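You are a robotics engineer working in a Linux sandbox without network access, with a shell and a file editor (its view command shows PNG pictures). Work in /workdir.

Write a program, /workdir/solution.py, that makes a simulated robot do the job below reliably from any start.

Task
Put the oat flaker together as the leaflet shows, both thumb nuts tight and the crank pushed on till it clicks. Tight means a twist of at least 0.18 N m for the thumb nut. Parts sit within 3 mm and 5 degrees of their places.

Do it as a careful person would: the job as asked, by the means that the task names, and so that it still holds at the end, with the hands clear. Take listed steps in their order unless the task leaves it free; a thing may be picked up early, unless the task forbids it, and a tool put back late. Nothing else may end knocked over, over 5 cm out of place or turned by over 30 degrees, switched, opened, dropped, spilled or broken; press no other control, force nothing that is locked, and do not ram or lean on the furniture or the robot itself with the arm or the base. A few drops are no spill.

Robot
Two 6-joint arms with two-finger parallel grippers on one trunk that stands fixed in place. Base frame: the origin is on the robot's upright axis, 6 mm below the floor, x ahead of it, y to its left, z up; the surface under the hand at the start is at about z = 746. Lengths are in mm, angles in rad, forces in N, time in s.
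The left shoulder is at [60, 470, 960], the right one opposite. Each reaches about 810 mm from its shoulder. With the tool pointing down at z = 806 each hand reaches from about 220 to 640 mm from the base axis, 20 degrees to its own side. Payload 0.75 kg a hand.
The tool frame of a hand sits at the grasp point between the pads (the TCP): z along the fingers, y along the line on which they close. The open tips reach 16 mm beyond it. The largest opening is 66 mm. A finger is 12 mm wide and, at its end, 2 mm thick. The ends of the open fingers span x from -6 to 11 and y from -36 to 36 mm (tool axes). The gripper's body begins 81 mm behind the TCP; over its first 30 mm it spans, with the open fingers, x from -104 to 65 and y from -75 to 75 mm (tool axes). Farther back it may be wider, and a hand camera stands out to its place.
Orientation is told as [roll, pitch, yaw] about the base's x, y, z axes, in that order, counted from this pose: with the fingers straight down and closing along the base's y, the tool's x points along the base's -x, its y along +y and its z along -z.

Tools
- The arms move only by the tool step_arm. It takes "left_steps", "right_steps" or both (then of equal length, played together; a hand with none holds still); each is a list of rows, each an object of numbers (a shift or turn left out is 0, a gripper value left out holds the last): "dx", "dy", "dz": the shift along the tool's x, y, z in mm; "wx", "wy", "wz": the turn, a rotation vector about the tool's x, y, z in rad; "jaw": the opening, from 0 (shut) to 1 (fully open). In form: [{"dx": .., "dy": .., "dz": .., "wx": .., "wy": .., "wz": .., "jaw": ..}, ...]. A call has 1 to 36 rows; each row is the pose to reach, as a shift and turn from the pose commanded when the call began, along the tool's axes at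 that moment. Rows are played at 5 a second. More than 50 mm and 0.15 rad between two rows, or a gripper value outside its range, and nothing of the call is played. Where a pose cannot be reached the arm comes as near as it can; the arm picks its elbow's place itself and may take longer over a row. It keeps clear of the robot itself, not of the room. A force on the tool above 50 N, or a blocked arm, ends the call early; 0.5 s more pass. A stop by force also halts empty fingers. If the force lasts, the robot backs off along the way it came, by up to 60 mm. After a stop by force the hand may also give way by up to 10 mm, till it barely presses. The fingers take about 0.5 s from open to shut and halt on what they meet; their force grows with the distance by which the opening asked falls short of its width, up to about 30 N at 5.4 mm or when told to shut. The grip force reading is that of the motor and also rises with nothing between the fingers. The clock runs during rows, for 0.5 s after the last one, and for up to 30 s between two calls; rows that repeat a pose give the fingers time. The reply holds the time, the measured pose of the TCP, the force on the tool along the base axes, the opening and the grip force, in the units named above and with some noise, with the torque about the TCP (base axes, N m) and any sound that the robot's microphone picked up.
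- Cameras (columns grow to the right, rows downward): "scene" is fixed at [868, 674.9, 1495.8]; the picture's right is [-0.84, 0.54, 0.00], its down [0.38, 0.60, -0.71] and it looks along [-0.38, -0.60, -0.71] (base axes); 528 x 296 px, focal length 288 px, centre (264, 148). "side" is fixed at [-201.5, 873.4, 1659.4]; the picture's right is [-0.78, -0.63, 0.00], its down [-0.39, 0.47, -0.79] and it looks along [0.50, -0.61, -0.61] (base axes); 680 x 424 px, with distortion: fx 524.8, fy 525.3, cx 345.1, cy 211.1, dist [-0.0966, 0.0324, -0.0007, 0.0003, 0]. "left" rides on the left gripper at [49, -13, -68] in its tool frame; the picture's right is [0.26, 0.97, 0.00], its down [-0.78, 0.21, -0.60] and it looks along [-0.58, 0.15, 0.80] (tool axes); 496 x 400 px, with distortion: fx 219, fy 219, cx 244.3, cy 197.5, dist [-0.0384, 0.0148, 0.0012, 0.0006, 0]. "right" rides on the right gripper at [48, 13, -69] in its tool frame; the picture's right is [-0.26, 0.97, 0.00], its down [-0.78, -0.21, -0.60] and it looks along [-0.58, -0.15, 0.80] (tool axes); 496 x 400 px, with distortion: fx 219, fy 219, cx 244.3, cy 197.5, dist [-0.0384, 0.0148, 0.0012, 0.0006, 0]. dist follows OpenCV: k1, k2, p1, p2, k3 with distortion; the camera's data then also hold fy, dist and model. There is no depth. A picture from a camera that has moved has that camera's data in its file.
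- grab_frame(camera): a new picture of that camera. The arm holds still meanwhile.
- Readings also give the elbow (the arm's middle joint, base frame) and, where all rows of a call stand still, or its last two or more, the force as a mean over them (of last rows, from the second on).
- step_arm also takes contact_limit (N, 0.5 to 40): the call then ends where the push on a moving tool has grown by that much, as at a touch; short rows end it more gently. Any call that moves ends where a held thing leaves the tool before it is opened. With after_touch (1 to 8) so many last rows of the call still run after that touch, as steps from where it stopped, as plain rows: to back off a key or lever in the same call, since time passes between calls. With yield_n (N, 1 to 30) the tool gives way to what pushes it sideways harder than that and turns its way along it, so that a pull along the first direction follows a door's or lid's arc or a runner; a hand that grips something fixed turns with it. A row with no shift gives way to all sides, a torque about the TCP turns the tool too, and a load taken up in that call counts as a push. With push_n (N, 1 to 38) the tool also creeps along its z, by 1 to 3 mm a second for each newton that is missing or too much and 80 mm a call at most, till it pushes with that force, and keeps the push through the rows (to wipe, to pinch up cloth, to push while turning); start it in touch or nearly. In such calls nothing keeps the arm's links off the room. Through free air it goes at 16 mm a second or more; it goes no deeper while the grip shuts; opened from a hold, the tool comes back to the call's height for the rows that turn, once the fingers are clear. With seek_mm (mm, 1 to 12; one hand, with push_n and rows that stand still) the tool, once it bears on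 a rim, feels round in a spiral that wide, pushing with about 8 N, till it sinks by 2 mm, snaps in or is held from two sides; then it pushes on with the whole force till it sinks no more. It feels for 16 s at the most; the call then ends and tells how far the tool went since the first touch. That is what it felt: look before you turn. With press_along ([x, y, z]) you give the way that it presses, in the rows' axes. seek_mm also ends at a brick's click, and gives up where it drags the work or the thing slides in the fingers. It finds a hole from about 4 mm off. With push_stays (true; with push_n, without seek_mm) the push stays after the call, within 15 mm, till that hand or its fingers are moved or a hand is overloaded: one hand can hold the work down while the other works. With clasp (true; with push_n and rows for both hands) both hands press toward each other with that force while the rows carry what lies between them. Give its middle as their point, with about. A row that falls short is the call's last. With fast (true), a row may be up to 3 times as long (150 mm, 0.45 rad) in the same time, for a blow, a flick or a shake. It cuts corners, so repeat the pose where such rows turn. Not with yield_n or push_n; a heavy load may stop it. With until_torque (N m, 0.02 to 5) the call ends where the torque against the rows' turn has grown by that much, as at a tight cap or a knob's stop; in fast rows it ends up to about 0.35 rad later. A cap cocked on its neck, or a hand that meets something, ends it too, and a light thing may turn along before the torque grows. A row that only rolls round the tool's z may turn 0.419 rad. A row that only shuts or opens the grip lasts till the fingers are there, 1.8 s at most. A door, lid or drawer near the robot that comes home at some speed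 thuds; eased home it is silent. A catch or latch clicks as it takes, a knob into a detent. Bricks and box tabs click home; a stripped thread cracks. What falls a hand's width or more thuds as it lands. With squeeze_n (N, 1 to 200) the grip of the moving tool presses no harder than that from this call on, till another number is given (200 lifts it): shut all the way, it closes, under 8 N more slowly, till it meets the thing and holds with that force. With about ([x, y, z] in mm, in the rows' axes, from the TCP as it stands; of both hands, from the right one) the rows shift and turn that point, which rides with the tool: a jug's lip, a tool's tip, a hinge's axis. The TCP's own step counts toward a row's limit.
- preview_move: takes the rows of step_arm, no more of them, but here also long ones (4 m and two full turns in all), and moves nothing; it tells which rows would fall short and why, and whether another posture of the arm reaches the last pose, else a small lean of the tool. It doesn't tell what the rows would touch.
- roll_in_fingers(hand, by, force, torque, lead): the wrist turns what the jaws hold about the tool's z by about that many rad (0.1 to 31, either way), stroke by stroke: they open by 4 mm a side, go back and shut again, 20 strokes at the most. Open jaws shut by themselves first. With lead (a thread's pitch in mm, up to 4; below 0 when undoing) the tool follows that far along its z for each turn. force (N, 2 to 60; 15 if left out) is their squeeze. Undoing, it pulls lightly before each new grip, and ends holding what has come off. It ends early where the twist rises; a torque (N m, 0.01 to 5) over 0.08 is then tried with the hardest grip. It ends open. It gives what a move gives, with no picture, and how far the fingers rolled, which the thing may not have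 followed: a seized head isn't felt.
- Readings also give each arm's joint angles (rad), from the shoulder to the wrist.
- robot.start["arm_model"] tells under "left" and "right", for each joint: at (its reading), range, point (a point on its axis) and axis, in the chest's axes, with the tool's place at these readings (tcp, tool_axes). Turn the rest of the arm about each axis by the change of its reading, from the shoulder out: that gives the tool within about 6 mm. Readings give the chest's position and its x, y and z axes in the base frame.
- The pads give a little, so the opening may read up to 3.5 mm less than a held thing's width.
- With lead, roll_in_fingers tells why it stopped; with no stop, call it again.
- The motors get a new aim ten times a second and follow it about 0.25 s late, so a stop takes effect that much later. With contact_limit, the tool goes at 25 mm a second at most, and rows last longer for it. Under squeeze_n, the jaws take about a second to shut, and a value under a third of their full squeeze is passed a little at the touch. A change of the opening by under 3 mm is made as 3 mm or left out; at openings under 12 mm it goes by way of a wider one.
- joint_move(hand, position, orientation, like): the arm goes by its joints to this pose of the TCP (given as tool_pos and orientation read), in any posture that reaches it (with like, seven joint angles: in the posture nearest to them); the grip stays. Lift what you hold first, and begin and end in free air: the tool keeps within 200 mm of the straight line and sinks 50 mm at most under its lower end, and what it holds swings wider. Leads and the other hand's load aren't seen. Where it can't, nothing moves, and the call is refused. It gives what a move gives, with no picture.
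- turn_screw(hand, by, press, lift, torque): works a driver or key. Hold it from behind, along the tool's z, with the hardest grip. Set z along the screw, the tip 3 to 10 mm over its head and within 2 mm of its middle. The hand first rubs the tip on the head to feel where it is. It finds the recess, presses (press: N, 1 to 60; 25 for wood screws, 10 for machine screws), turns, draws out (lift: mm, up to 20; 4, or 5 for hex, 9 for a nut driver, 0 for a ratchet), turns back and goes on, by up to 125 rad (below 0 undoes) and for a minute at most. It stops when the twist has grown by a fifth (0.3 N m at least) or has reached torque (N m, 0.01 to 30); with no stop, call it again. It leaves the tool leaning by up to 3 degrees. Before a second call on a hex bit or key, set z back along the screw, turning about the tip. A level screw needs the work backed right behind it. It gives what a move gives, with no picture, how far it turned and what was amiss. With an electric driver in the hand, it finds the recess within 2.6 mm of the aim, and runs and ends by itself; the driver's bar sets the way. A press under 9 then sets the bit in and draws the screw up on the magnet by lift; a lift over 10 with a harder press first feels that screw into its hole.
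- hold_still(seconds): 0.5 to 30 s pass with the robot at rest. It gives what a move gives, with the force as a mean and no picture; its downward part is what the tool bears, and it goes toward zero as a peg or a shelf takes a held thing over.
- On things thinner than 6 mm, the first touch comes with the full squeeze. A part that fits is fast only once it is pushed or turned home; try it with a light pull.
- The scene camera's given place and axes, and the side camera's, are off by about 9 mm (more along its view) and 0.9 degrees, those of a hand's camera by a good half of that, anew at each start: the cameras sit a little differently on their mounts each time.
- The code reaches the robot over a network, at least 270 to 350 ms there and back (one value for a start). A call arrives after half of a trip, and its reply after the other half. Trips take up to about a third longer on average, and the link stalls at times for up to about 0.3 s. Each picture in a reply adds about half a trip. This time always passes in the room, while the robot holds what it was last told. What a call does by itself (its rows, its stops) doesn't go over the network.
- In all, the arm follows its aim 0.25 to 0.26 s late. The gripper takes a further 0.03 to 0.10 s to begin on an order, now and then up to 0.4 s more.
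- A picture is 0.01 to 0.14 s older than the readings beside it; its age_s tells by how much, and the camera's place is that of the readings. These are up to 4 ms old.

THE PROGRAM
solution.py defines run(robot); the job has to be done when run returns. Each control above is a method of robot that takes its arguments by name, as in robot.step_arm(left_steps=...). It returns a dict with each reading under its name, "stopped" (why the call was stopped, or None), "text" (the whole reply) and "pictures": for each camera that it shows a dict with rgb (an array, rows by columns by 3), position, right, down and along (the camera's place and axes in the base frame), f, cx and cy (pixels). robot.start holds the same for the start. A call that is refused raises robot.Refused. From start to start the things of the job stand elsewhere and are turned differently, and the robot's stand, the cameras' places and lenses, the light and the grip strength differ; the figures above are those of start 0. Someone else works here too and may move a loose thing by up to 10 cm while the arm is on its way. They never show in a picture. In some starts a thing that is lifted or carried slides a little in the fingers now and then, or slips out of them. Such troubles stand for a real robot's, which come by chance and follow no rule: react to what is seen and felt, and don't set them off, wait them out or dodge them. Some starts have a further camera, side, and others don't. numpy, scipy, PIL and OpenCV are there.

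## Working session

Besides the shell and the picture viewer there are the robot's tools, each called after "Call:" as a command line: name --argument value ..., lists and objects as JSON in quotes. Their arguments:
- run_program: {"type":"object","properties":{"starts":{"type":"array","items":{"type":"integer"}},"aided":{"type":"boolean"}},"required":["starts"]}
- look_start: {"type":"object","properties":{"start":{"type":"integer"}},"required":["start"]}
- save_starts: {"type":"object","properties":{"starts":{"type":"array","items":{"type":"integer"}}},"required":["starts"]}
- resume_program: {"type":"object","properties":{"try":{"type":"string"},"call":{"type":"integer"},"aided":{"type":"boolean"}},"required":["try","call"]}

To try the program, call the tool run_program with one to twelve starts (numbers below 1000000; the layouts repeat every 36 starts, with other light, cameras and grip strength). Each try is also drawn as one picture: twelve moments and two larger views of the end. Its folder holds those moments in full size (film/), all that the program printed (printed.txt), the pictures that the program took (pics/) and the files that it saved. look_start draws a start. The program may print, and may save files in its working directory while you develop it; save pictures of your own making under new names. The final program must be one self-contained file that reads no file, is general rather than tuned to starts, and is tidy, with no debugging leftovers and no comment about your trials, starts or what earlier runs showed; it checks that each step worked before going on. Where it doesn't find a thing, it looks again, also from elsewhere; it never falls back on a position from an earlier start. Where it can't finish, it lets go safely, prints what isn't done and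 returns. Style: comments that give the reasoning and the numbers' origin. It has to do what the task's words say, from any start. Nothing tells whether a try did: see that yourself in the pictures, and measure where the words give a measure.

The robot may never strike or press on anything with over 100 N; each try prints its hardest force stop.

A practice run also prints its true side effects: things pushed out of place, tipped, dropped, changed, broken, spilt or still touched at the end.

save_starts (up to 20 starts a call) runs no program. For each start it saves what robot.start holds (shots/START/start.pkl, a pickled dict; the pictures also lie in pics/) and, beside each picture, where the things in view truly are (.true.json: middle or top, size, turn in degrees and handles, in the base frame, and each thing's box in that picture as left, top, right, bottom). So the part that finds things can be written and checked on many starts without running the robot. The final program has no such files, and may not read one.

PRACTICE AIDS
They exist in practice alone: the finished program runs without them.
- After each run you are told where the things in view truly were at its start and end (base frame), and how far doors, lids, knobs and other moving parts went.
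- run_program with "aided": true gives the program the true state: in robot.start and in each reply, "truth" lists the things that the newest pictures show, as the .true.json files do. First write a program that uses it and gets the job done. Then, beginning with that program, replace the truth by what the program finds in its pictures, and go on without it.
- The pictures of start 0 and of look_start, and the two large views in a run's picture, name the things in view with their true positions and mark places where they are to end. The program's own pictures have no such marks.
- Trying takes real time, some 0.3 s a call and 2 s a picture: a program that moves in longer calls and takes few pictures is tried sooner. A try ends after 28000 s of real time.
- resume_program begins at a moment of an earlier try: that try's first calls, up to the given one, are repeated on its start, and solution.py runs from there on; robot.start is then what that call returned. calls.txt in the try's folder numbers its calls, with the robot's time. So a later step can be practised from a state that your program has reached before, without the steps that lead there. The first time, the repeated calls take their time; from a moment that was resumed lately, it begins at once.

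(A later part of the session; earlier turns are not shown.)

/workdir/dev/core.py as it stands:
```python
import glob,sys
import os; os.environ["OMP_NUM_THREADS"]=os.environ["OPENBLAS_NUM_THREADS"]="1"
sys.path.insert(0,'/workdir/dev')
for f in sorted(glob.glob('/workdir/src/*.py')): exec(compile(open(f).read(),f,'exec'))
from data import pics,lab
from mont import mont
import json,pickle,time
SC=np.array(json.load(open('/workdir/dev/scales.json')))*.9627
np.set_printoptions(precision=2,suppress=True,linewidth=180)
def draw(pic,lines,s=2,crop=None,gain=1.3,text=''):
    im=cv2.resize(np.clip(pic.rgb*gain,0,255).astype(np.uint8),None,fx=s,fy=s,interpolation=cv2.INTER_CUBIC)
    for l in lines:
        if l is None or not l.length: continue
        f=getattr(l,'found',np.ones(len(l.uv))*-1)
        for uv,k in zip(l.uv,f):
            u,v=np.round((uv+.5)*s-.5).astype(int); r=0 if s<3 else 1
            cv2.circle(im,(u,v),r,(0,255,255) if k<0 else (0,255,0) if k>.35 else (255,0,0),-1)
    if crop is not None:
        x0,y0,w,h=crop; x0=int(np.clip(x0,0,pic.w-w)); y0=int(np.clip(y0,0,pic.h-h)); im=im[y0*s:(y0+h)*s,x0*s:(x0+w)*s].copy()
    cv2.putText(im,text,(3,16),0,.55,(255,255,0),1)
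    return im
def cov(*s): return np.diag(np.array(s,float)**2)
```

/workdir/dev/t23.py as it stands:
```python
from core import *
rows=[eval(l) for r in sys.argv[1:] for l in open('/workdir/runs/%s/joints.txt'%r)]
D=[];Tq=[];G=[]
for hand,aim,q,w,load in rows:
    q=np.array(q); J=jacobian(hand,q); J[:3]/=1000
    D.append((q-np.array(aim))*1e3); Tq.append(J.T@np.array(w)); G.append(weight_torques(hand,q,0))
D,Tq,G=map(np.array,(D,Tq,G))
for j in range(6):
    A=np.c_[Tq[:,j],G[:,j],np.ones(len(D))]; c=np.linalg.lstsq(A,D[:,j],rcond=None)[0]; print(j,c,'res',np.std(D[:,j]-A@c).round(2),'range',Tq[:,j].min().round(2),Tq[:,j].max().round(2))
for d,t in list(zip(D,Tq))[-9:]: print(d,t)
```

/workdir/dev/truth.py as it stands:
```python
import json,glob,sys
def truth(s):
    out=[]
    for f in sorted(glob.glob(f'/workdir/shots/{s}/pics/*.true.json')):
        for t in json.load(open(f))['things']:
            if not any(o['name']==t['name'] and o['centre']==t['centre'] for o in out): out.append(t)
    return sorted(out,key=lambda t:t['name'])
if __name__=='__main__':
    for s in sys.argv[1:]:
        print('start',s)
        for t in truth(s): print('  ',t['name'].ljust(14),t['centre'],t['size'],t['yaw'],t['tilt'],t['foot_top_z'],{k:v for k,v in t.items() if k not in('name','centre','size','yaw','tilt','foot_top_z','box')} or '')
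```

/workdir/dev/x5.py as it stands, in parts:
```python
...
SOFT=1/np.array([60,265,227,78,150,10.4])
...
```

```bash
cd /workdir && grep -v "BODY\|match\|PIC" runs/027_start7/log.txt | sed -n '/ load/,$p' | sed -E "s/ +/ /g; s/\.0\b//g; s/[(),']//g" | cut -c1-200
```

```text
 517 1455.6 load [-3.11 0.17 12.04] doubt [0.28 0.19 0.48 0.29 0.27 0.19]
 517 1455.6 [[ 0.31 0.05 0.95 464.34]
 [ -0.95 0. 0.31 -63.06]
 [ 0.02 -1. 0.05 854.07]
 [ 0. 0. 0. 1. ]]
 518 1463.6 move right v28 to [ 466.7 -101.3 854.1] err [-0.5 -0.8 -0.3] [ 0.1 0. -0. ] w 20.8 F [-3.7 -4.8 5.3]
 518 1463.6 [-1.3 -1.45 -1.54 -1.6 -1.2 -1.29 -1.33 -1.34 0.03 -0.54 -0.59 -0.01 inf inf inf inf]
 519 1469.8 move left v42 to [465.1 114.8 838.2] err [-0.5 1.4 -2. ] [ 0.5 0.4 -0. ] w 0 F [-5.9 3.4 4.6]
 521 1472.8 move left v6 to [466.8 97. 839.1] err [ 0.3 0.6 -1.2] [0.3 0.3 0.1] w 0 F [-7.1 4.9 4.4]
 522 1474.9 move right v6 to [467.2 -87.6 852.7] err [ 0.7 -0.4 -1.6] [ 0.1 0.2 -0.3] w 20.8 F [-3.7 -7 6.2]
 523 1474.9 load [-3.17 0.06 11.54] doubt [0.27 0.17 0.45 0.26 0.26 0.18]
 524 1474.9 roller [-2.32 -3.73 1.14] [top plate [481 15 881] 93 0 long roller [463 2 853] 3 90 crank [470 -112 886] -171 90]
 525 1478.1 move right v6 to [466.9 -86.2 855.2] err [0.2 0.2 0.6] [-0.2 0.1 0. ] w 20.8 F [-1.1 -2.6 -5.9]
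 526 1480.3 move right v2 to [466.9 -81.4 854.2] err [ 0.6 -1. -0.4] [-0. 0.4 0. ] w 20.8 F [-4.8 -8.4 5]
 526 1480.3 pushed -1.79
 527 1480.3 [top plate [481 15 881] 93 0 long roller [464 3 853] 3 90 crank [470 -107 888] -170 90]
 528 1489 zigzag 6.66
 529 1489 [top plate [481 15 881] 93 0 long roller [464 3 853] 4 90 crank [468 -99 888] -169 90]
 530 1491.8 move right v2 to [465. -67.3 854.8] err [-0.5 -0.6 0.2] [-0. 0.2 -0. ] w 20.8 F [-3.6 -7.4 4.5]
 530 1491.8 pushed 12.42
 531 1493.7 move left v2 to [466.9 95.3 838.9] err [ 0.1 2.9 -1.4] [ 0.1 0.3 -0. ] w 0 F [-13 9.1 5.9]
 531 1493.7 CHECKPOINT braced cpu 2
 533 1496.8 PRESS 1 depth 14.6 [-2.3 -8.4 5.6] [-9.8 7.6 6.5] [ 0.01 -0.03 0.02] [464.21 -65.17 854.41] [ 0. -0. -0.11]
 534 1496.8 [top plate [481 15 881] 93 0 long roller [464 4 853] 4 90 crank [467 -91 888] -169 90]
 536 1500.4 PRESS 2 depth 16.5 [-2.1 -9.1 3.4] [1.5 3.7 0] [ 0.11 0.07 -0.07] [463.47 -63.27 853.73] [-0.34 0.2 0.01]
 537 1500.4 [top plate [481 15 881] 93 0 long roller [463 6 853] 3 90 crank [467 -89 888] -175 90]
 539 1504 PRESS 2 depth 16.6 [-3.5 -8.5 5.4] [5.1 1.2 -5.7] [ 0. 0.19 -0.17] [463.6 -63.18 853.83] [-0.3 0.03 0.02]
 540 1504 [top plate [481 15 881] 93 0 long roller [463 6 853] 3 90 crank [466 -89 888] -175 90]
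 542 1507.6 PRESS 3 depth 16.4 [-3.1 -9.4 5.1] [4.2 3.1 -4.1] [ 0.11 0.09 -0.07] [463.73 -63.35 853.86] [-0.08 0.08 -0.38]
 543 1507.6 [top plate [481 15 881] 93 0 long roller [463 6 853] 3 90 crank [466 -89 888] -172 90]
 545 1511.2 PRESS 3 depth 16.5 [-3 -11.1 4.5] [4.9 2.8 -2.7] [ 0.11 0.1 -0.06] [463.76 -63.26 853.66] [-0.11 -0.04 -0.38]
 546 1511.2 [top plate [481 15 881] 93 0 long roller [463 6 853] 3 90 crank [467 -89 887] -173 90]
 548 1514.7 PRESS 4 depth 16.5 [-3.7 -11.6 6.6] [1.1 6.9 1.1] [ 0.11 0.19 -0.06] [463.86 -63.16 853.56] [-0.01 0.04 -0.39]
 549 1514.7 [top plate [481 15 881] 93 0 long roller [464 6 853] 4 90 crank [467 -89 887] -173 90]
 551 1518.3 PRESS 5 depth 16.6 [-4.1 -11.6 5.1] [-0.9 9.1 3.7] [ 0.11 0.22 -0.08] [463.96 -63.07 853.57] [-0.01 0.04 -0.39]
 552 1518.3 [top plate [481 15 881] 93 0 long roller [464 6 853] 4 90 crank [467 -89 887] -172 90]
 554 1521.9 PRESS 6 depth 16.6 [-3.6 -12.8 4.7] [-2.9 11.3 5.7] [ 0.21 0.23 -0.19] [464.07 -63.07 853.47] [ 0.1 0.07 -0.39]
 555 1521.9 [top plate [481 15 881] 93 0 long roller [464 6 853] 4 90 crank [467 -89 887] -172 90]
 557 1525.5 PRESS 7 depth 16.5 [-2.7 -14.7 5.6] [-10.2 15 6.9] [ 0.23 0.11 -0.17] [464.18 -63.17 853.58] [ 0.2 0.15 -0.51]
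 558 1525.5 [top plate [481 15 881] 93 0 long roller [464 6 853] 4 90 crank [467 -89 887] -171 90]
 560 1529 PRESS 8 depth 16.5 [-1.7 -15.9 6.4] [3 10.9 -3.1] [ 0.23 0.22 -0.38] [464.18 -63.17 853.58] [ 0.2 0.15 -0.51]
 561 1529 [top plate [481 15 881] 93 0 long roller [464 6 853] 4 90 crank [467 -89 887] -171 90]
 563 1532.6 PRESS 9 depth 16.5 [-2.9 -16.8 6.2] [3 11.7 -7.3] [ 0.13 0.1 -0.26] [464.31 -63.17 853.58] [ 0.23 0.04 -0.57]
 564 1532.6 [top plate [481 15 881] 93 0 long roller [464 6 853] 4 90 crank [467 -89 887] -172 90]
 566 1536.2 PRESS 10 depth 16.5 [-1.2 -13.9 2.1] [5.1 11.4 -7.4] [ 0.13 0.2 -0.26] [464.21 -63.19 853.48] [ 0.23 0.04 -0.51]
 567 1536.2 [top plate [481 15 881] 93 0 long roller [464 6 853] 4 90 crank [467 -89 887] -171 90]
 569 1539.8 PRESS 11 depth 16.4 [0.9 -16.2 0.1] [6.7 12.7 -8.9] [ 0.23 0.2 -0.34] [464.22 -63.29 853.38] [ 0.23 0.04 -0.51]
 570 1539.8 [top plate [481 15 881] 93 0 long roller [464 6 853] 4 90 crank [467 -89 887] -172 90]
 572 1543.4 PRESS 12 depth 16.5 [0.3 -18 -1.8] [8.3 13.2 -7.6] [ 0.23 0.21 -0.35] [464.11 -63.19 853.5 ] [ 0.2 0.15 -0.63]
 573 1543.4 [top plate [481 15 881] 93 0 long roller [464 6 853] 4 90 crank [467 -89 887] -172 90]
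 575 1547 PRESS 13 depth 16.4 [2.3 -15.8 -1.7] [3.6 15.3 -8.3] [ 0.13 0.23 -0.25] [464.02 -63.3 853.6 ] [ 0.2 0.15 -0.63]
 576 1547 [top plate [481 15 881] 93 0 long roller [464 6 853] 4 90 crank [467 -89 887] -172 90]
 578 1550.6 TEXT step_arm heard: snap
 578 1550.6 PRESS 14 depth 17.2 [4.3 -13.1 -7.1] [-5.9 21.3 3.1] [ 0.23 0.21 -0.13] [463.41 -62.52 853.9 ] [ 0.2 0.15 -0.4 ]
 579 1550.6 [top plate [481 15 881] 93 0 long roller [463 6 853] 4 90 crank [466 -88 888] -172 90]
 581 1554.2 PRESS 15 depth 17.2 [0.7 -23.7 0.1] [-2.6 22.4 4.9] [ 0.24 0.22 -0.14] [463.42 -62.51 853.9 ] [ 0.2 0.15 -0.51]
 582 1554.2 [top plate [481 15 881] 93 0 long roller [463 6 853] 3 90 crank [466 -88 888] -173 90]
 584 1557.7 PRESS 16 depth 17.1 [0.5 -22.9 0.2] [-9.2 25.5 6.5] [ 0.24 0.22 -0.24] [463.33 -62.6 853.91] [ 0.09 0.12 -0.62]
 585 1557.7 [top plate [481 15 881] 93 0 long roller [463 6 853] 3 90 crank [466 -88 888] -174 90]
 592 1569.4 move left v6 to [466.4 115. 840. ] err [ 0.7 -0.3 1.2] [ 0.1 -0.5 -0.2] w 0 F [8.1 -4.5 -6.8]
 593 1569.4 [top plate [481 15 881] 93 0 long roller [463 5 853] 4 90 crank [466 -88 888] -173 90]
 595 1572.3 move right v2 to [463.2 -64.8 854.7] err [-0.5 0.8 0.9] [-0.2 -0.1 0. ] w 20.8 F [3.4 8.3 -8.2]
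 596 1572.3 PULL 3 [top plate [481 15 881] 93 0 long roller [463 3 853] 3 90 crank [466 -91 888] -176 90]
 597 1574.6 move right v2 to [463.5 -67.3 854.7] err [-0.4 1.2 0.8] [-0.2 -0. 0.1] w 20.8 F [3.2 6.5 -7.3]
 598 1574.6 PULL 6 [top plate [481 15 881] 93 0 long roller [463 0 853] 3 90 crank [466 -93 888] -176 90]
 599 1577.2 move right v2 to [463.2 -67.6 854.7] err [-0.8 3.9 0.9] [-0.3 0. 0.7] w 20.8 F [8.1 13.4 -10.6]
 600 1577.2 PULL 9 [top plate [481 15 881] 93 0 long roller [463 0 853] 3 90 crank [466 -93 888] -176 90]
 601 1579.2 move right v2 to [463.7 -66.7 854.6] err [-0.1 -1.2 0.8] [-0.3 -0.1 0.1] w 20.8 F [-4.8 -8.1 6.7]
 602 1580.7 grip right 34 -> 33.6
 603 1580.7 [top plate [481 15 881] 93 0 long roller [464 1 853] 3 90 crank [466 -92 888] -177 90]
 605 1584.2 [top plate [481 15 881] 93 0 long roller [464 1 853] 3 90 crank [466 -92 888] -177 90]
 606 1588.1 move right v6 to [410.8 -80.8 853.9] err [ 0.8 -0.9 1.8] [ 0.3 -0.3 -0.4] w 33.8 F [4 6.1 -8.3]
 607 1588.1 [top plate [481 15 881] 93 0 long roller [464 1 853] 3 90 crank [466 -92 888] -177 90]
 607 1588.1 size 0.98
 607 1588.1 left zero [ 16.69 -6.85 1.98 -39.38 -27.97 39.46] give [ 0. 0.27 -0.92 -0.54 0.12 0. ] seat [ -0.66 -2.07 -1.06 -10.81 6.06 -2.49] learnt [-3. -1. 1. 1. -0. 3. 1. -0. 1. -2. -5. -6.]
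 607 1588.1 right zero [ 3.15 -7.06 0.31 -6.95 -39.77 28.98] give [ 0. 0.16 0.24 3.07 -0.44 0. ] seat [ 5.2 0.32 -3.89 -6.56 -12.18 4.1 ] learnt [ 2. 1. 1. 4. 0. 2. -0. -3. 2. -3. -3. -4.]
 607 1588.1 CHECKPOINT end cpu 3
```

```bash
cd /workdir
grep "STROKE\|TWIST\|ENTRY\|TEXT" runs/018_start7/log.txt | sed -E 's/ +/ /g' | cut -c1-130; grep "turned\|shut\|back" runs/016_start7/log.txt | sed -E "s/ +/ /g; s/\.0\b//g; s/[(),']//g" | cut -c1-120 | head -30
```

```text
 338 838.2 ENTRY left nut 0 depth -0.7 of 10.0
 345 847.6 ENTRY left nut 1 depth -1.2 of 10.0
 348 853.2 ENTRY left nut 2 depth 7.6 of 10.0
 359 886.1 STROKE [0.04] friction 0.10 height 5.21
 361 899.1 STROKE [0.04] friction 0.14 height 4.76
 363 912.1 STROKE [0.08] friction 0.12 height 4.32
 365 925.0 STROKE [0.04] friction 0.12 height 3.87
 367 938.0 STROKE [-0.05] friction 0.07 height 3.43
 371 953.0 STROKE [0.09] friction 0.10 height 3.34
 373 966.0 STROKE [0.03] friction 0.07 height 2.90
 375 979.1 STROKE [-0.01] friction 0.11 height 2.45
 377 992.0 STROKE [0.1] friction 0.07 height 2.01
 379 1005.2 STROKE [0.03] friction 0.10 height 1.56
 383 1020.3 STROKE [-0.04] friction 0.11 height 1.26
 385 1033.3 STROKE [0.06] friction 0.09 height 0.82
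 387 1046.4 STROKE [-0.] friction 0.14 height 0.37
 389 1059.5 STROKE [0.24] friction 0.10 height 0.00
 396 1081.2 STROKE [0.4 0.27 0.26 0.25 0.22 0.27] friction 0.04 height 0.00
 398 1088.2 TWIST 0.27 left 7.50 17
 416 1127.0 ENTRY right nut 0 depth -0.2 of 10.0
 423 1136.3 ENTRY right nut 1 depth 0.7 of 10.0
 427 1143.3 ENTRY right nut 2 depth 0.8 of 10.0
 431 1150.4 ENTRY right nut 3 depth -1.1 of 10.0
 438 1161.0 ENTRY right nut 4 depth 0.1 of 10.0
 441 1166.8 ENTRY right nut 5 depth -1.5 of 10.0
 445 1174.0 ENTRY right nut 6 depth 6.7 of 10.0
 458 1213.5 STROKE [0.01] friction 0.17 height 5.43
 460 1226.5 STROKE [0.] friction 0.10 height 5.04
 462 1239.2 STROKE [0.02] friction 0.14 height 4.65
 464 1251.8 STROKE [-0.01] friction 0.11 height 4.26
 466 1264.8 STROKE [-0.12] friction 0.14 height 3.87
 470 1279.6 STROKE [0.1] friction 0.11 height 3.86
 472 1292.4 STROKE [-0.11] friction 0.15 height 3.47
 474 1305.0 STROKE [0.15] friction 0.12 height 3.08
 481 1325.5 STROKE [-0.18 -0.04 -0.12 -0.19 -0.1 -0.06] friction 0.13 height 2.69
 483 1338.1 STROKE [-0.04] friction 0.09 height 2.30
 485 1350.8 STROKE [-0.02] friction 0.09 height 1.91
 489 1365.5 STROKE [-0.03] friction 0.12 height 1.95
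 491 1378.2 STROKE [0.04] friction 0.17 height 1.56
 493 1391.3 STROKE [0.07] friction 0.10 height 1.17
 495 1403.9 STROKE [-0.05] friction 0.15 height 0.78
 497 1416.6 STROKE [0.36] friction 0.14 height 0.39
 501 1426.4 TEXT step_arm stopped in row 6 (right hand): the held thing left the tool; the commanded pose is now the measured one
 LOG('TWIST', spanner.run(), spanner.arm.hand, spanner.tilt / DEG, len(spanner.axes))
 419 1106.2 back [ 0.09 -0.02 -0.02]
 420 1107.9 shut [ 0.05 -0.04 -0.01]
 422 1109.6 turned 2 [0.08 0.16 0.44] 152 [477 72 896] 94 [480 17 881] 24.40 33.30
 424 1112 turned 4 [-0.08 -0.07 0.35] 152 [477 72 896] 94 [480 17 881] 24.40 32.70
 426 1114.2 turned 6 [0. 0.02 0.42] 151 [477 72 896] 94 [480 17 881] 24.40 32.70
 428 1116.5 turned 9 [ 0.03 -0.02 0.32] 151 [477 72 896] 94 [480 17 881] 24.40 32.70
 430 1119 turned 12 [0.05 0. 0.31] 151 [477 72 896] 94 [480 17 881] 24.00 33.20
 432 1121.4 turned 16 [ 0.04 -0.05 0.36] 151 [477 72 896] 94 [480 17 881] 23.80 32.90
 434 1123.9 turned 20 [ 0.04 -0.04 0.47] 150 [477 72 896] 94 [480 17 881] 23.80 32.90
 436 1126.5 turned 25 [ 0.05 -0.02 0.47] 147 [477 72 896] 94 [480 17 881] 23.80 33.40
 438 1129.2 turned 30 [-0.15 -0.1 0.52] 144 [477 72 896] 94 [480 17 881] 24.00 32.30
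 440 1132.2 turned 40 [ 0.11 -0.03 0.48] 143 [477 72 896] 94 [480 17 881] 24.40 32.90
 442 1135.4 turned 50 [0.08 0.01 0.28] 143 [477 72 896] 94 [480 17 881] 24.00 33.00
 444 1138.4 turned 60 [0.15 0. 0.49] 142 [477 72 896] 94 [480 17 881] 23.80 33.80
 446 1142.3 turned 80 [-0.08 -0.11 0.26] 141 [477 72 896] 94 [480 17 881] 24.20 33.10
 448 1146.6 turned 105 [-0.14 -0.02 0.3 ] 141 [477 72 896] 94 [480 17 881] 24.40 32.60
 454 1159 back [-0.06 0.14 0.07]
 455 1160.7 shut [-0.17 -0.07 0.22]
 457 1163.2 turned 10 [0.04 0.11 0.51] 140 [477 72 896] 94 [480 17 881] 24.40 32.70
 459 1167.4 turned 30 [-0.09 -0.02 0.43] 140 [477 72 896] 94 [480 17 881] 23.80 32.50
 461 1172.2 turned 60 [0.17 0.01 0.44] 139 [477 72 896] 94 [480 17 881] 23.80 33.40
 463 1178.3 turned 105 [ 0.01 -0.16 0.38] 138 [477 72 896] 94 [480 17 881] 24.40 33.00
```

```bash
cd /workdir/dev && python t23.py 013_start7 013_start2 018_start7 022_start7 | head -6; python t23.py 027_start7 | head -6; sed -n 1,200p fake.py | head -70; cat dry.py
```

```text
0 [0.73 0.   0.15] res 5.6 range -1.59 2.04
1 [4.65 2.   1.65] res 4.76 range -2.75 4.25
2 [ 5.52 -2.34 10.43] res 6.2 range -1.2 3.67
3 [ 2.06 23.   -2.46] res 4.13 range -1.15 1.4
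4 [ 0.88  8.28 -0.66] res 4.11 range -2.68 2.83
5 [42.89  0.   -0.06] res 4.48 range -0.34 0.15
import pickle,numpy as np,sys,os
sys.path.insert(0,'/workdir/dev')
from lib1 import *
from truth import truth
class Fake:
    class Refused(Exception): pass
    def __init__(s,start):
        s.start=pickle.load(open(f'/workdir/shots/{start}/start.pkl','rb')); s.start['truth']=truth(start); s.n=0
        s.P={h:(np.array(s.start[h+'_tool_pos']),rpy(s.start[h+'_orientation'])) for h in SH}; s.q={h:qread(h,s.start) for h in SH}
    def rep(s):
        r={k:v for k,v in s.start.items() if k!='pictures'}; r['stopped']=None; r['text']=''; s.n+=1
        for h in SH:
            q=s.q[h]=ik(h,*s.P[h],s.q[h]); sg=-1 if h=='left' else 1
            r[h+'_tool_pos']=s.P[h][0]; r[h+'_orientation']=to_rpy(s.P[h][1]); r[h+'_joint angles']=[sg*q[0],q[1],0,q[2],sg*q[3],q[4],sg*q[5]]
        return r
    def joint_move(s,hand,position,orientation): s.P[hand]=(np.array(position),rpy(orientation)); return s.rep()
    def step_arm(s,**k):
        for h in SH:
            if h+'_steps' in k:
                p,R=s.P[h]; assert len(k[h+'_steps'])<=36
                for r in k[h+'_steps']:
                    s.P[h]=(p+R@[r['dx'],r['dy'],r['dz']],R@Rot.from_rotvec([r['wx'],r['wy'],r['wz']]).as_matrix()); s.rep(); s.n-=1
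        return s.rep()
    def grab_frame(s,camera): s.n+=1; return dict(pictures={camera:None})
if __name__=='__main__':
    os.chdir('/tmp'); g={}; exec(open('/workdir/solution.py').read(),g); f=Fake(int(sys.argv[1])); g['run'](f); print('calls',f.n)
"""dry.py RUN...: kinematic dry run of solution.py's work() from a prepared belief; pictures are stubbed"""
import sys,os,pickle,glob,time
os.environ["OMP_NUM_THREADS"]=os.environ["OPENBLAS_NUM_THREADS"]="1"
os.makedirs('/tmp/dry%d'%os.getpid(),exist_ok=True); os.chdir('/tmp/dry%d'%os.getpid())
exec(compile(open('/workdir/solution.py').read(),'/workdir/solution.py','exec'))
class Fake:
    class Refused(Exception): pass
    def __init__(s): s.start={}; s.t=0; s.stop=0
    def bind(s,job):
        s.job=job; s.cmd={h:job.arms[h].aim.copy() for h in HANDS}; s.q={h:job.belief.q[h].copy() for h in HANDS}; s.w=dict(job.belief.jaws)
    def rep(s,stopped=None):
        r=dict(stopped=stopped,text='',time_s=s.t)
        for h in HANDS:
            sg=-1 if h=='left' else 1
            r[h+'_joint angles']=np.insert(s.q[h]*[sg,1,1,sg,1,sg],2,0); r[h+'_gripper_width']=s.w[h]; r[h+'_ft_force']=[0,0,0]; r[h+'_moment']=[0,0,0]
        return r
    def go(s,h,T):
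        c=joints_for(h,T); assert np.isfinite(c).all(),'unreachable'; s.cmd[h]=c; tau=s.job.belief.torques(h,c); d=Arm.DRAG+Arm.DRAG_PER_TORQUE*abs(tau)
        s.q[h]=np.clip(s.q[h],c+Arm.SAG*tau-d,c+Arm.SAG*tau+d); s.t+=.2
    def joint_move(s,hand,position,orientation,like): s.go(hand,pose(position,Rotation.from_euler('xyz',orientation).as_matrix()@FINGERS_DOWN)); return s.rep()
    def hold_still(s,seconds): return s.rep()
    def step_arm(s,**k):
        for h in HANDS:
            if h+'_steps' in k:
                T=tool_at(h,s.cmd[h]); assert len(k[h+'_steps'])<=36
                for r in k[h+'_steps']:
                    s.go(h,T@pose([r['dx'],r['dy'],r['dz']],rot([r['wx'],r['wy'],r['wz']]))); s.w[h]=max(r['jaw']*66,s.stop if r['jaw']==0 else 0)
        s.t+=.9; return s.rep()
Arm.look=lambda s:None; Scout.glance=lambda s,a:None; Scout.review=lambda s,a,p:None; Scout.refresh=lambda s,*a:True
_check=lambda n:LOG('CP',n)
fake=Fake(); _wrap(Fitter,'take',before=lambda s,l: setattr(fake,'stop',l.width-1))
for run_ in sys.argv[1:]:
    _S['robot']=_Spy(fake); _S['n']=0; fake.t=0; f='/workdir/dev/prep_%s.pkl'%run_; t=time.time()
    job=_S['job']=_loads(open(f,'rb').read()) if os.path.exists(f) else _loads(pickle.load(open(sorted(glob.glob('/workdir/runs/%s/cp/*.pkl'%run_))[0],'rb'))['job'])
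    for a in job.arms.values(): a.robot=_S['robot']
    job.scout.lost_at=None; job.room.unseen=0; job.fitter=Fitter(job.scout); fake.bind(job); have={k:len(job.scout.of_kind(k)) for k in KIT}; job.steps=[]
    for st in leaflet():
        if have[st.kind]: have[st.kind]-=1; job.steps.append(st)
    try: job.work(); res='ok'
    except Trouble as e: res=repr(e)
    print(run_,res,'calls',_S['n'],'sim %.0f cpu %.0f'%(fake.t,time.time()-t),'not done',[s.name for s in job.steps if not s.done],os.getcwd())Traceback (most recent call last):
  File "/workdir/dev/t23.py", line 2, in <module>
    rows=[eval(l) for r in sys.argv[1:] for l in open('/workdir/runs/%s/joints.txt'%r)]
                                                 ~~~~^^^^^^^^^^^^^^^^^^^^^^^^^^^^^^^^^
FileNotFoundError: [Errno 2] No such file or directory: '/workdir/runs/013_start7/joints.txt'
```

```bash
cd /workdir && wc src/*.py && cat dev/mk.sh && cat src/a_head.py src/i_arm.py
```

```text
   107    353   2390 src/a_head.py
   145   1004   7248 src/b_shape.py
   228   1712  12451 src/c_picture.py
    75    534   3638 src/d_links.py
   161   1298   8340 src/e_parts.py
   181    972   7738 src/f_belief.py
   169   1248   9921 src/g_search.py
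   102    815   5811 src/h_room.py
   227   1558  12470 src/i_arm.py
   259   1711  14148 src/j_scout.py
   174   1279   9368 src/k_plan.py
    42    286   2022 src/l_steps.py
   137    808   6950 src/m_fit.py
    91    563   4847 src/n_nut.py
    58    230   2436 src/z_run.py
  2156  14371 109778 total
#!/bin/bash
# usage: mk.sh [extra.py ...]  -> solution.py with dev hooks
cd /workdir; cat src/*.py dev/hooks.py "$@" > solution.py; python -m py_compile solution.py
"""Puts the oat flaker together.  Lengths are in mm, angles in rad."""
import collections
import contextlib
import itertools
import math

import cv2
import numpy as np
from scipy.spatial import ConvexHull
from scipy.spatial.transform import Rotation

cv2.setNumThreads(1)
X, Y, Z = np.eye(3)
DEG = math.pi / 180
HANDS = ("left", "right")
OTHER = {"left": "right", "right": "left"}
SIDE = {"left": 1, "right": -1}


# ---------------------------------------------------------------- poses

def unit(v):
    return v / (np.linalg.norm(v, axis=-1, keepdims=True) + 1e-12)


def skew(v):
    return np.array([[0, -v[2], v[1]], [v[2], 0, -v[0]], [-v[1], v[0], 0]])


def rot(w):
    """Rotation matrix of a rotation vector."""
    return cv2.Rodrigues(np.asarray(w, float))[0]


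def rotvec(R):
    return Rotation.from_matrix(R).as_rotvec()


def wrap(a, period=2 * math.pi):
    return (a + period / 2) % period - period / 2


def pose(p=(0, 0, 0), R=None):
    T = np.eye(4)
    T[:3, 3] = p
    if R is not None:
        T[:3, :3] = R
    return T


def inv(T):
    return np.linalg.inv(T)


def carry(T, points):
    """Points taken along by a pose; with many poses, one row of points for each."""
    return np.asarray(points, float) @ T[..., :3, :3].swapaxes(-1, -2) + (T[:3, 3] if T.ndim == 2 else T[:, None, :3, 3])


def nudge(T, d):
    """T shifted by d[:3] and turned by d[3:6] about its own origin, both along the outer axes."""
    return pose(T[:3, 3] + d[:3], rot(d[3:6]) @ T[:3, :3])


def gap(A, B):
    """The nudge that takes B to A."""
    return np.r_[A[:3, 3] - B[:3, 3], rotvec(A[:3, :3] @ B[:3, :3].T)]


def lever(r):
    """How a nudge of one point shows at a point r farther on the same rigid thing."""
    A = np.eye(6)
    A[:3, 3:] = -skew(r)
    return A


def both(R):
    """Turns both halves of a nudge."""
    return np.kron(np.eye(2), R)


def shifted(T, v):
    return pose(T[:3, 3] + v, T[:3, :3])


def yaw_of(T):
    return math.atan2(T[1, 0] - T[0, 1], T[0, 0] + T[1, 1])


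def level(p, yaw=0.0):
    return pose(p, rot(yaw * Z))


def between(A, B, t):
    return nudge(A, t * gap(B, A))


class Trouble(Exception):
    """A step has not worked; the message says what was seen or felt."""


class Stopped(Trouble):
    """The robot has ended a move early."""


class NoWay(Trouble):
    """A move was not begun, as there is no room or reach for it."""
# ---------------------------------------------------------------- moving and looking

class Arm:
    """One arm with its camera.  It is told true poses and works out what to command.

    Rows count from the commanded pose, so that is tracked in `aim`, as joint angles.  A joint
    rests off its aim by its sag under weight, and trails it by its friction, which grows with
    the load; both are made up for, and what is left is learnt for each way of turning.
    """

    SAG = np.array([0, 2.85, 3.3, 8, 5, 0]) / 1000  # rad for each N m
    DRAG = np.array([4.2, 3, 1.5, 3.5, 2, 8]) / 1000
    DRAG_PER_TORQUE = np.array([0, 1.5, 2.2, 5, 5, 0]) / 1000
    TRUST = np.array([.5, .6, .5, .2, .2, .15])  # the wrist's joints stop at random within 4 mrad

    def __init__(self, robot, belief, room, hand):
        self.robot, self.belief, self.room, self.hand = robot, belief, room, hand
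        self.aim, self.sure, self.learnt = None, False, np.zeros((2, 6))
        self.opening = 66.0  # as asked for; the belief has it as read

    @property
    def tool(self):
        return self.belief.tool(self.hand)

    @property
    def load(self):
        return self.belief.held(self.hand)

    @property
    def width(self):
        return self.belief.jaws[self.hand]

    @property
    def joints(self):
        q = self.belief.q[self.hand]
        return q + self.belief.error(self.hand, q)

    def note(self, reply):
        """The tool's pose is read more finely than the joints are, so their angles are worked out from it."""
        for hand, sign in zip(HANDS, (-1, 1)):
            rough = np.delete(reply[hand + "_joint angles"], 2) * [sign, 1, 1, sign, 1, sign]
            R = Rotation.from_euler("xyz", reply[hand + "_orientation"]).as_matrix() @ FINGERS_DOWN
            q = joints_for(hand, pose(reply[hand + "_tool_pos"], R))
            self.belief.moved(hand, q if np.abs(q - rough).max() < .02 else rough)
            self.belief.jaws[hand] = reply[hand + "_gripper_width"]
        return reply

    def jump(self, q):
        """Goes to these joint readings with a joint move, after which the commanded pose is known exactly."""
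        T, sign = tool_at(self.hand, q), -1 if self.hand == "left" else 1
        reply = self.robot.joint_move(
            hand=self.hand, position=T[:3, 3].tolist(), like=np.insert(q * [sign, 1, 1, sign, 1, sign], 2, 0).tolist(),
            orientation=Rotation.from_matrix(T[:3, :3] @ FINGERS_DOWN).as_euler("xyz").tolist())
        self.aim, self.sure = q.copy(), True
        self.note(reply)

    def aims_for(self, path):
        """The aims that take the joints along a path of true angles, and the way each turns last."""
        hand, before, aims = self.hand, self.belief.q[self.hand], []
        for i, true in enumerate(path):
            q = true - self.belief.error(hand, true)
            torque = self.belief.torques(hand, true)
            drag = self.DRAG + self.DRAG_PER_TORQUE * np.abs(torque)
            low, high = -self.SAG * torque - drag + self.learnt[0], -self.SAG * torque + drag + self.learnt[1]
            if i == 0:
                way = np.clip(2 * (self.aim - before - low) / np.maximum(high - low, .002) - 1, -1, 1)
            way = np.clip(way + (q - before) / .0015, -1, 1)
            aims.append(q + low + (high - low) * (way + 1) / 2)
            before = q
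        return aims, way

    def send(self, aims, **options):
        """Plays aims as rows; steps that are too long for a row are split."""
        poses, before = [], self.aim
        for aim in aims:
            step = gap(tool_at(self.hand, aim), tool_at(self.hand, before))
            parts = max(1, math.ceil(np.linalg.norm(step[:3]) / 47), math.ceil(np.linalg.norm(step[3:]) / .14))
            poses += [before + (aim - before) * (i + 1) / parts for i in range(parts)]
            before = aim
        for first in range(0, len(poses), 36):
            back = inv(tool_at(self.hand, self.aim))
            steps = [gap(back @ tool_at(self.hand, q), np.eye(4)) for q in poses[first:first + 36]]
            rows = [dict(zip(("dx", "dy", "dz", "wx", "wy", "wz"), s.tolist()), jaw=self.opening / 66) for s in steps]
            reply = self.note(self.robot.step_arm(**{self.hand + "_steps": rows}, **options))
            self.aim = poses[first:first + 36][-1]
            if reply["stopped"] or "out of reach" in reply["text"]:
                self.aim, self.sure = self.belief.q[self.hand].copy(), False
                raise Stopped(f"the {self.hand} arm stopped: {reply['stopped'] or 'out of reach'}")
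        return reply

    def follow(self, path, speed, free=True, rest=0, wait=0, **options):
        """Goes along true joint angles at about `speed` mm a row, after `wait` still rows and before `rest` more."""
        path = np.array([self.joints] + list(path))
        tools = [tool_at(self.hand, q) for q in path]
        steps = np.array([gap(b, a) for a, b in zip(tools, tools[1:])])
        rows = np.maximum.reduce([np.linalg.norm(steps[:, :3], axis=1) / speed,
                                  np.linalg.norm(steps[:, 3:], axis=1) / np.minimum(.13, speed / 150),
                                  np.abs(np.diff(path, axis=0)).max(1) / .2]) + 1e-6
        along = np.r_[0, np.cumsum(rows)]
        count = math.ceil(along[-1] + min(2, along[-1]))
        pace = np.minimum(np.minimum(np.arange(count) + 1, count - np.arange(count)) / 3, 1)
        marks = np.cumsum(pace) / pace.sum() * along[-1]
        aims, way = self.aims_for(np.stack([np.interp(marks, along, column) for column in path.T], 1))
        reply = self.send([self.aim] * wait + aims + aims[-1:] * rest, **options)
        if free and not self.sure:
            self.aim = self.aim + np.clip(self.joints - path[-1], -.05, .05) * .8
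        elif free:
            miss = np.clip(path[-1] - self.joints, -.008, .008) * self.TRUST
            self.learnt = np.clip(self.learnt + miss * np.array([way < -.9, way > .9]), -.02, .02)
        return reply

    def path_through(self, poses):
        """Joint angles for poses that lie close together, or None where the arm can't follow them."""
        path = joints_for(self.hand, poses)
        fine = (path > LOWEST + [0, 0, .33, .02, 0, .02]).all() and (path < HIGHEST - .02).all()
        return path if fine and np.abs(np.diff(path, axis=0)).max() < .5 else None

    def slide(self, T, speed=12, free=True, rest=0, **options):
        """Goes straight to a true pose."""
        d = gap(T, self.tool)
        count = 2 + int(np.linalg.norm(d[:3]) / 12 + np.linalg.norm(d[3:]) / .08)
        path = self.path_through([nudge(self.tool, d * t) for t in np.linspace(0, 1, count)])
        if path is None:
            raise NoWay(f"the {self.hand} arm can't go straight there")
        self.follow(path[1:], speed, free, rest, **options)

    def approach(self, T, tolerance, across=0 * Z):
        """Slides to a pose in free air, and again while it is further off than that, the way `across` aside."""
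        for _ in range(3):
            self.slide(T, 6, rest=1)
            miss = gap(T, self.tool)
            if self.load:
                miss = gap(T @ self.load.T, self.tool @ self.load.T)
            if np.linalg.norm(miss[:3] - .7 * (miss[:3] @ across) * across) < tolerance:
                return

    def ascent(self, T, height):
        """The way up from T, drawn in toward the shoulder where the arm would be too near its full length."""
        poses, wrist = [], T[:3, 3] - HAND * T[:3, 2] - SHOULDER[self.hand]
        for h in np.linspace(0, height, 2 + int(height / 12)):
            level_reach = math.sqrt(max(max(600 ** 2, wrist @ wrist) - (wrist[2] + h) ** 2, 1))
            poses.append(shifted(T, h * Z - unit(wrist * [1, 1, 0]) * max(0, np.hypot(*wrist[:2]) - level_reach)))
        return self.path_through(poses)

    def gaps(self, path, cap=20):
        opening = max(self.width, self.opening)
        return self.room.clearance(self.hand, [tool_at(self.hand, q) for q in path], opening, self.load, cap=cap)

    def route(self, T):
        """The lowest way up, across and down to T that keeps 20 mm clear, or else the clearest; and its gaps."""
        start, ways = self.tool, []
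        ends = self.gaps([self.joints, joints_for(self.hand, T)])
        higher = max(start[2, 3], T[2, 3])
        # things may have been moved since they were seen, so an empty hand crosses above them all
        far = self.room.frame is not None and not self.load and np.linalg.norm(gap(T, start)[:2]) > 80
        least = self.room.table + 175 if far else -np.inf
        for lift, top in [(0, least), (30, least)] + [(30, max(higher + h, least)) for h in (0, 40, 90, 150, 220)]:
            up, down = (self.ascent(E, max(lift, top - E[2, 3])) for E in (start, T))
            if up is None or down is None:
                continue
            count = 2 + int(np.abs((up[-1] - down[-1]) * [650, 600, 500, 200, 220, 120]).sum() / 25)
            path = np.r_[up[1:], np.linspace(up[-1], down[-1], count)[1:-1], down[::-1]]
            # near its ends the way need be no clearer than the ends are
            places, gaps = np.array([tool_at(self.hand, q)[:3, 3] for q in path]), self.gaps(path)
            away = np.linalg.norm(places[:, None] - [start[:3, 3], T[:3, 3]], axis=2)
            spare = (gaps - np.minimum((ends - 1 + .15 * away).min(1), 20)).min()
            if spare >= 0:
                return path, gaps
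            if (gaps > np.minimum((np.minimum(ends, 3) - 1.5 + .02 * away).min(1), 6)).all():
                ways.append((spare, path, gaps))
        if not ways:
            raise NoWay(f"the {self.hand} arm finds no clear way")
        return max(ways, key=lambda way: way[0])[1:]

    def travel(self, T):
        """The arm trails its aim and so cuts corners; it goes the slower the less room there is."""
        path, gaps = self.route(T)
        self.follow(path, np.interp(gaps, (3, 20), (6, 28 if self.load else 42)), rest=1)
        if not self.sure and self.gaps([self.joints], 30)[0] >= 30:
            self.jump(self.aim)

    def grip(self, opening, **options):
        """Sets the opening and waits for the fingers."""
        self.opening = float(np.clip(opening, 0, 66))
        self.send([self.aim] * 3, **options)

    def look(self):
        pic = Picture(self.robot.grab_frame(camera=self.hand)["pictures"][self.hand])
        # the picture's own pose is the finest reading of the joints
        q = joints_for(self.hand, pic.told @ inv(MOUNT[self.hand]))
        if np.abs(q - self.belief.q[self.hand]).max() < .02:
            self.belief.moved(self.hand, q)
        return pic

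    def facing(self, point, R, distance, above=25 * DEG):
        """The tool pose with axes R whose camera has the point `above` its axis, clear of the fingers."""
        ray = MOUNT[self.hand][:3, :3] @ [0, -math.sin(above), math.cos(above)]
        return pose(point - R @ (MOUNT[self.hand][:3, 3] + distance * ray), R)

    def heading(self, point):
        return math.atan2(*(point - SHOULDER[self.hand])[1::-1])

    def view(self, point, distance, turn=0.0, tilt=0.0, roll=0.0, toll=None):
        """Goes where the camera sees the point, as nearly as may be from the side and distance asked.

        `toll` gives a further cost for each place of the camera.
        """
        options, self.opening = [], self.opening if self.load else 66.0
        for swing, lean, far in itertools.product((0, -.3, .3, -.6, .6, -1, 1), np.arange(-20, 101, 15) * DEG,
                                                  (1, 1.15, 1.35, 1.6, 2, 2.5)):
            T = self.facing(point, leaning(self.heading(point) + turn + swing, lean, roll), distance * far)
            options.append((abs(swing) + 1.5 * abs(lean - tilt) + 3 * (far - 1), T))
        costs, tools = (np.array(column) for column in zip(*options))
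        costs += .5 * strain(self.hand, tools)
        if toll:
            costs[np.isfinite(costs)] += [toll(T @ MOUNT[self.hand]) for T in tools[np.isfinite(costs)]]
        for i in np.argsort(costs)[:100]:
            if np.isfinite(costs[i]) and self.gaps([joints_for(self.hand, tools[i])], 25)[0] >= 25:
                with contextlib.suppress(NoWay):
                    return self.travel(tools[i])
        raise NoWay(f"the {self.hand} camera finds no place to look from")

    def park(self):
        if np.linalg.norm(gap(self.tool, PARKED[self.hand])[:3]) > 50:
            self.travel(PARKED[self.hand])
```

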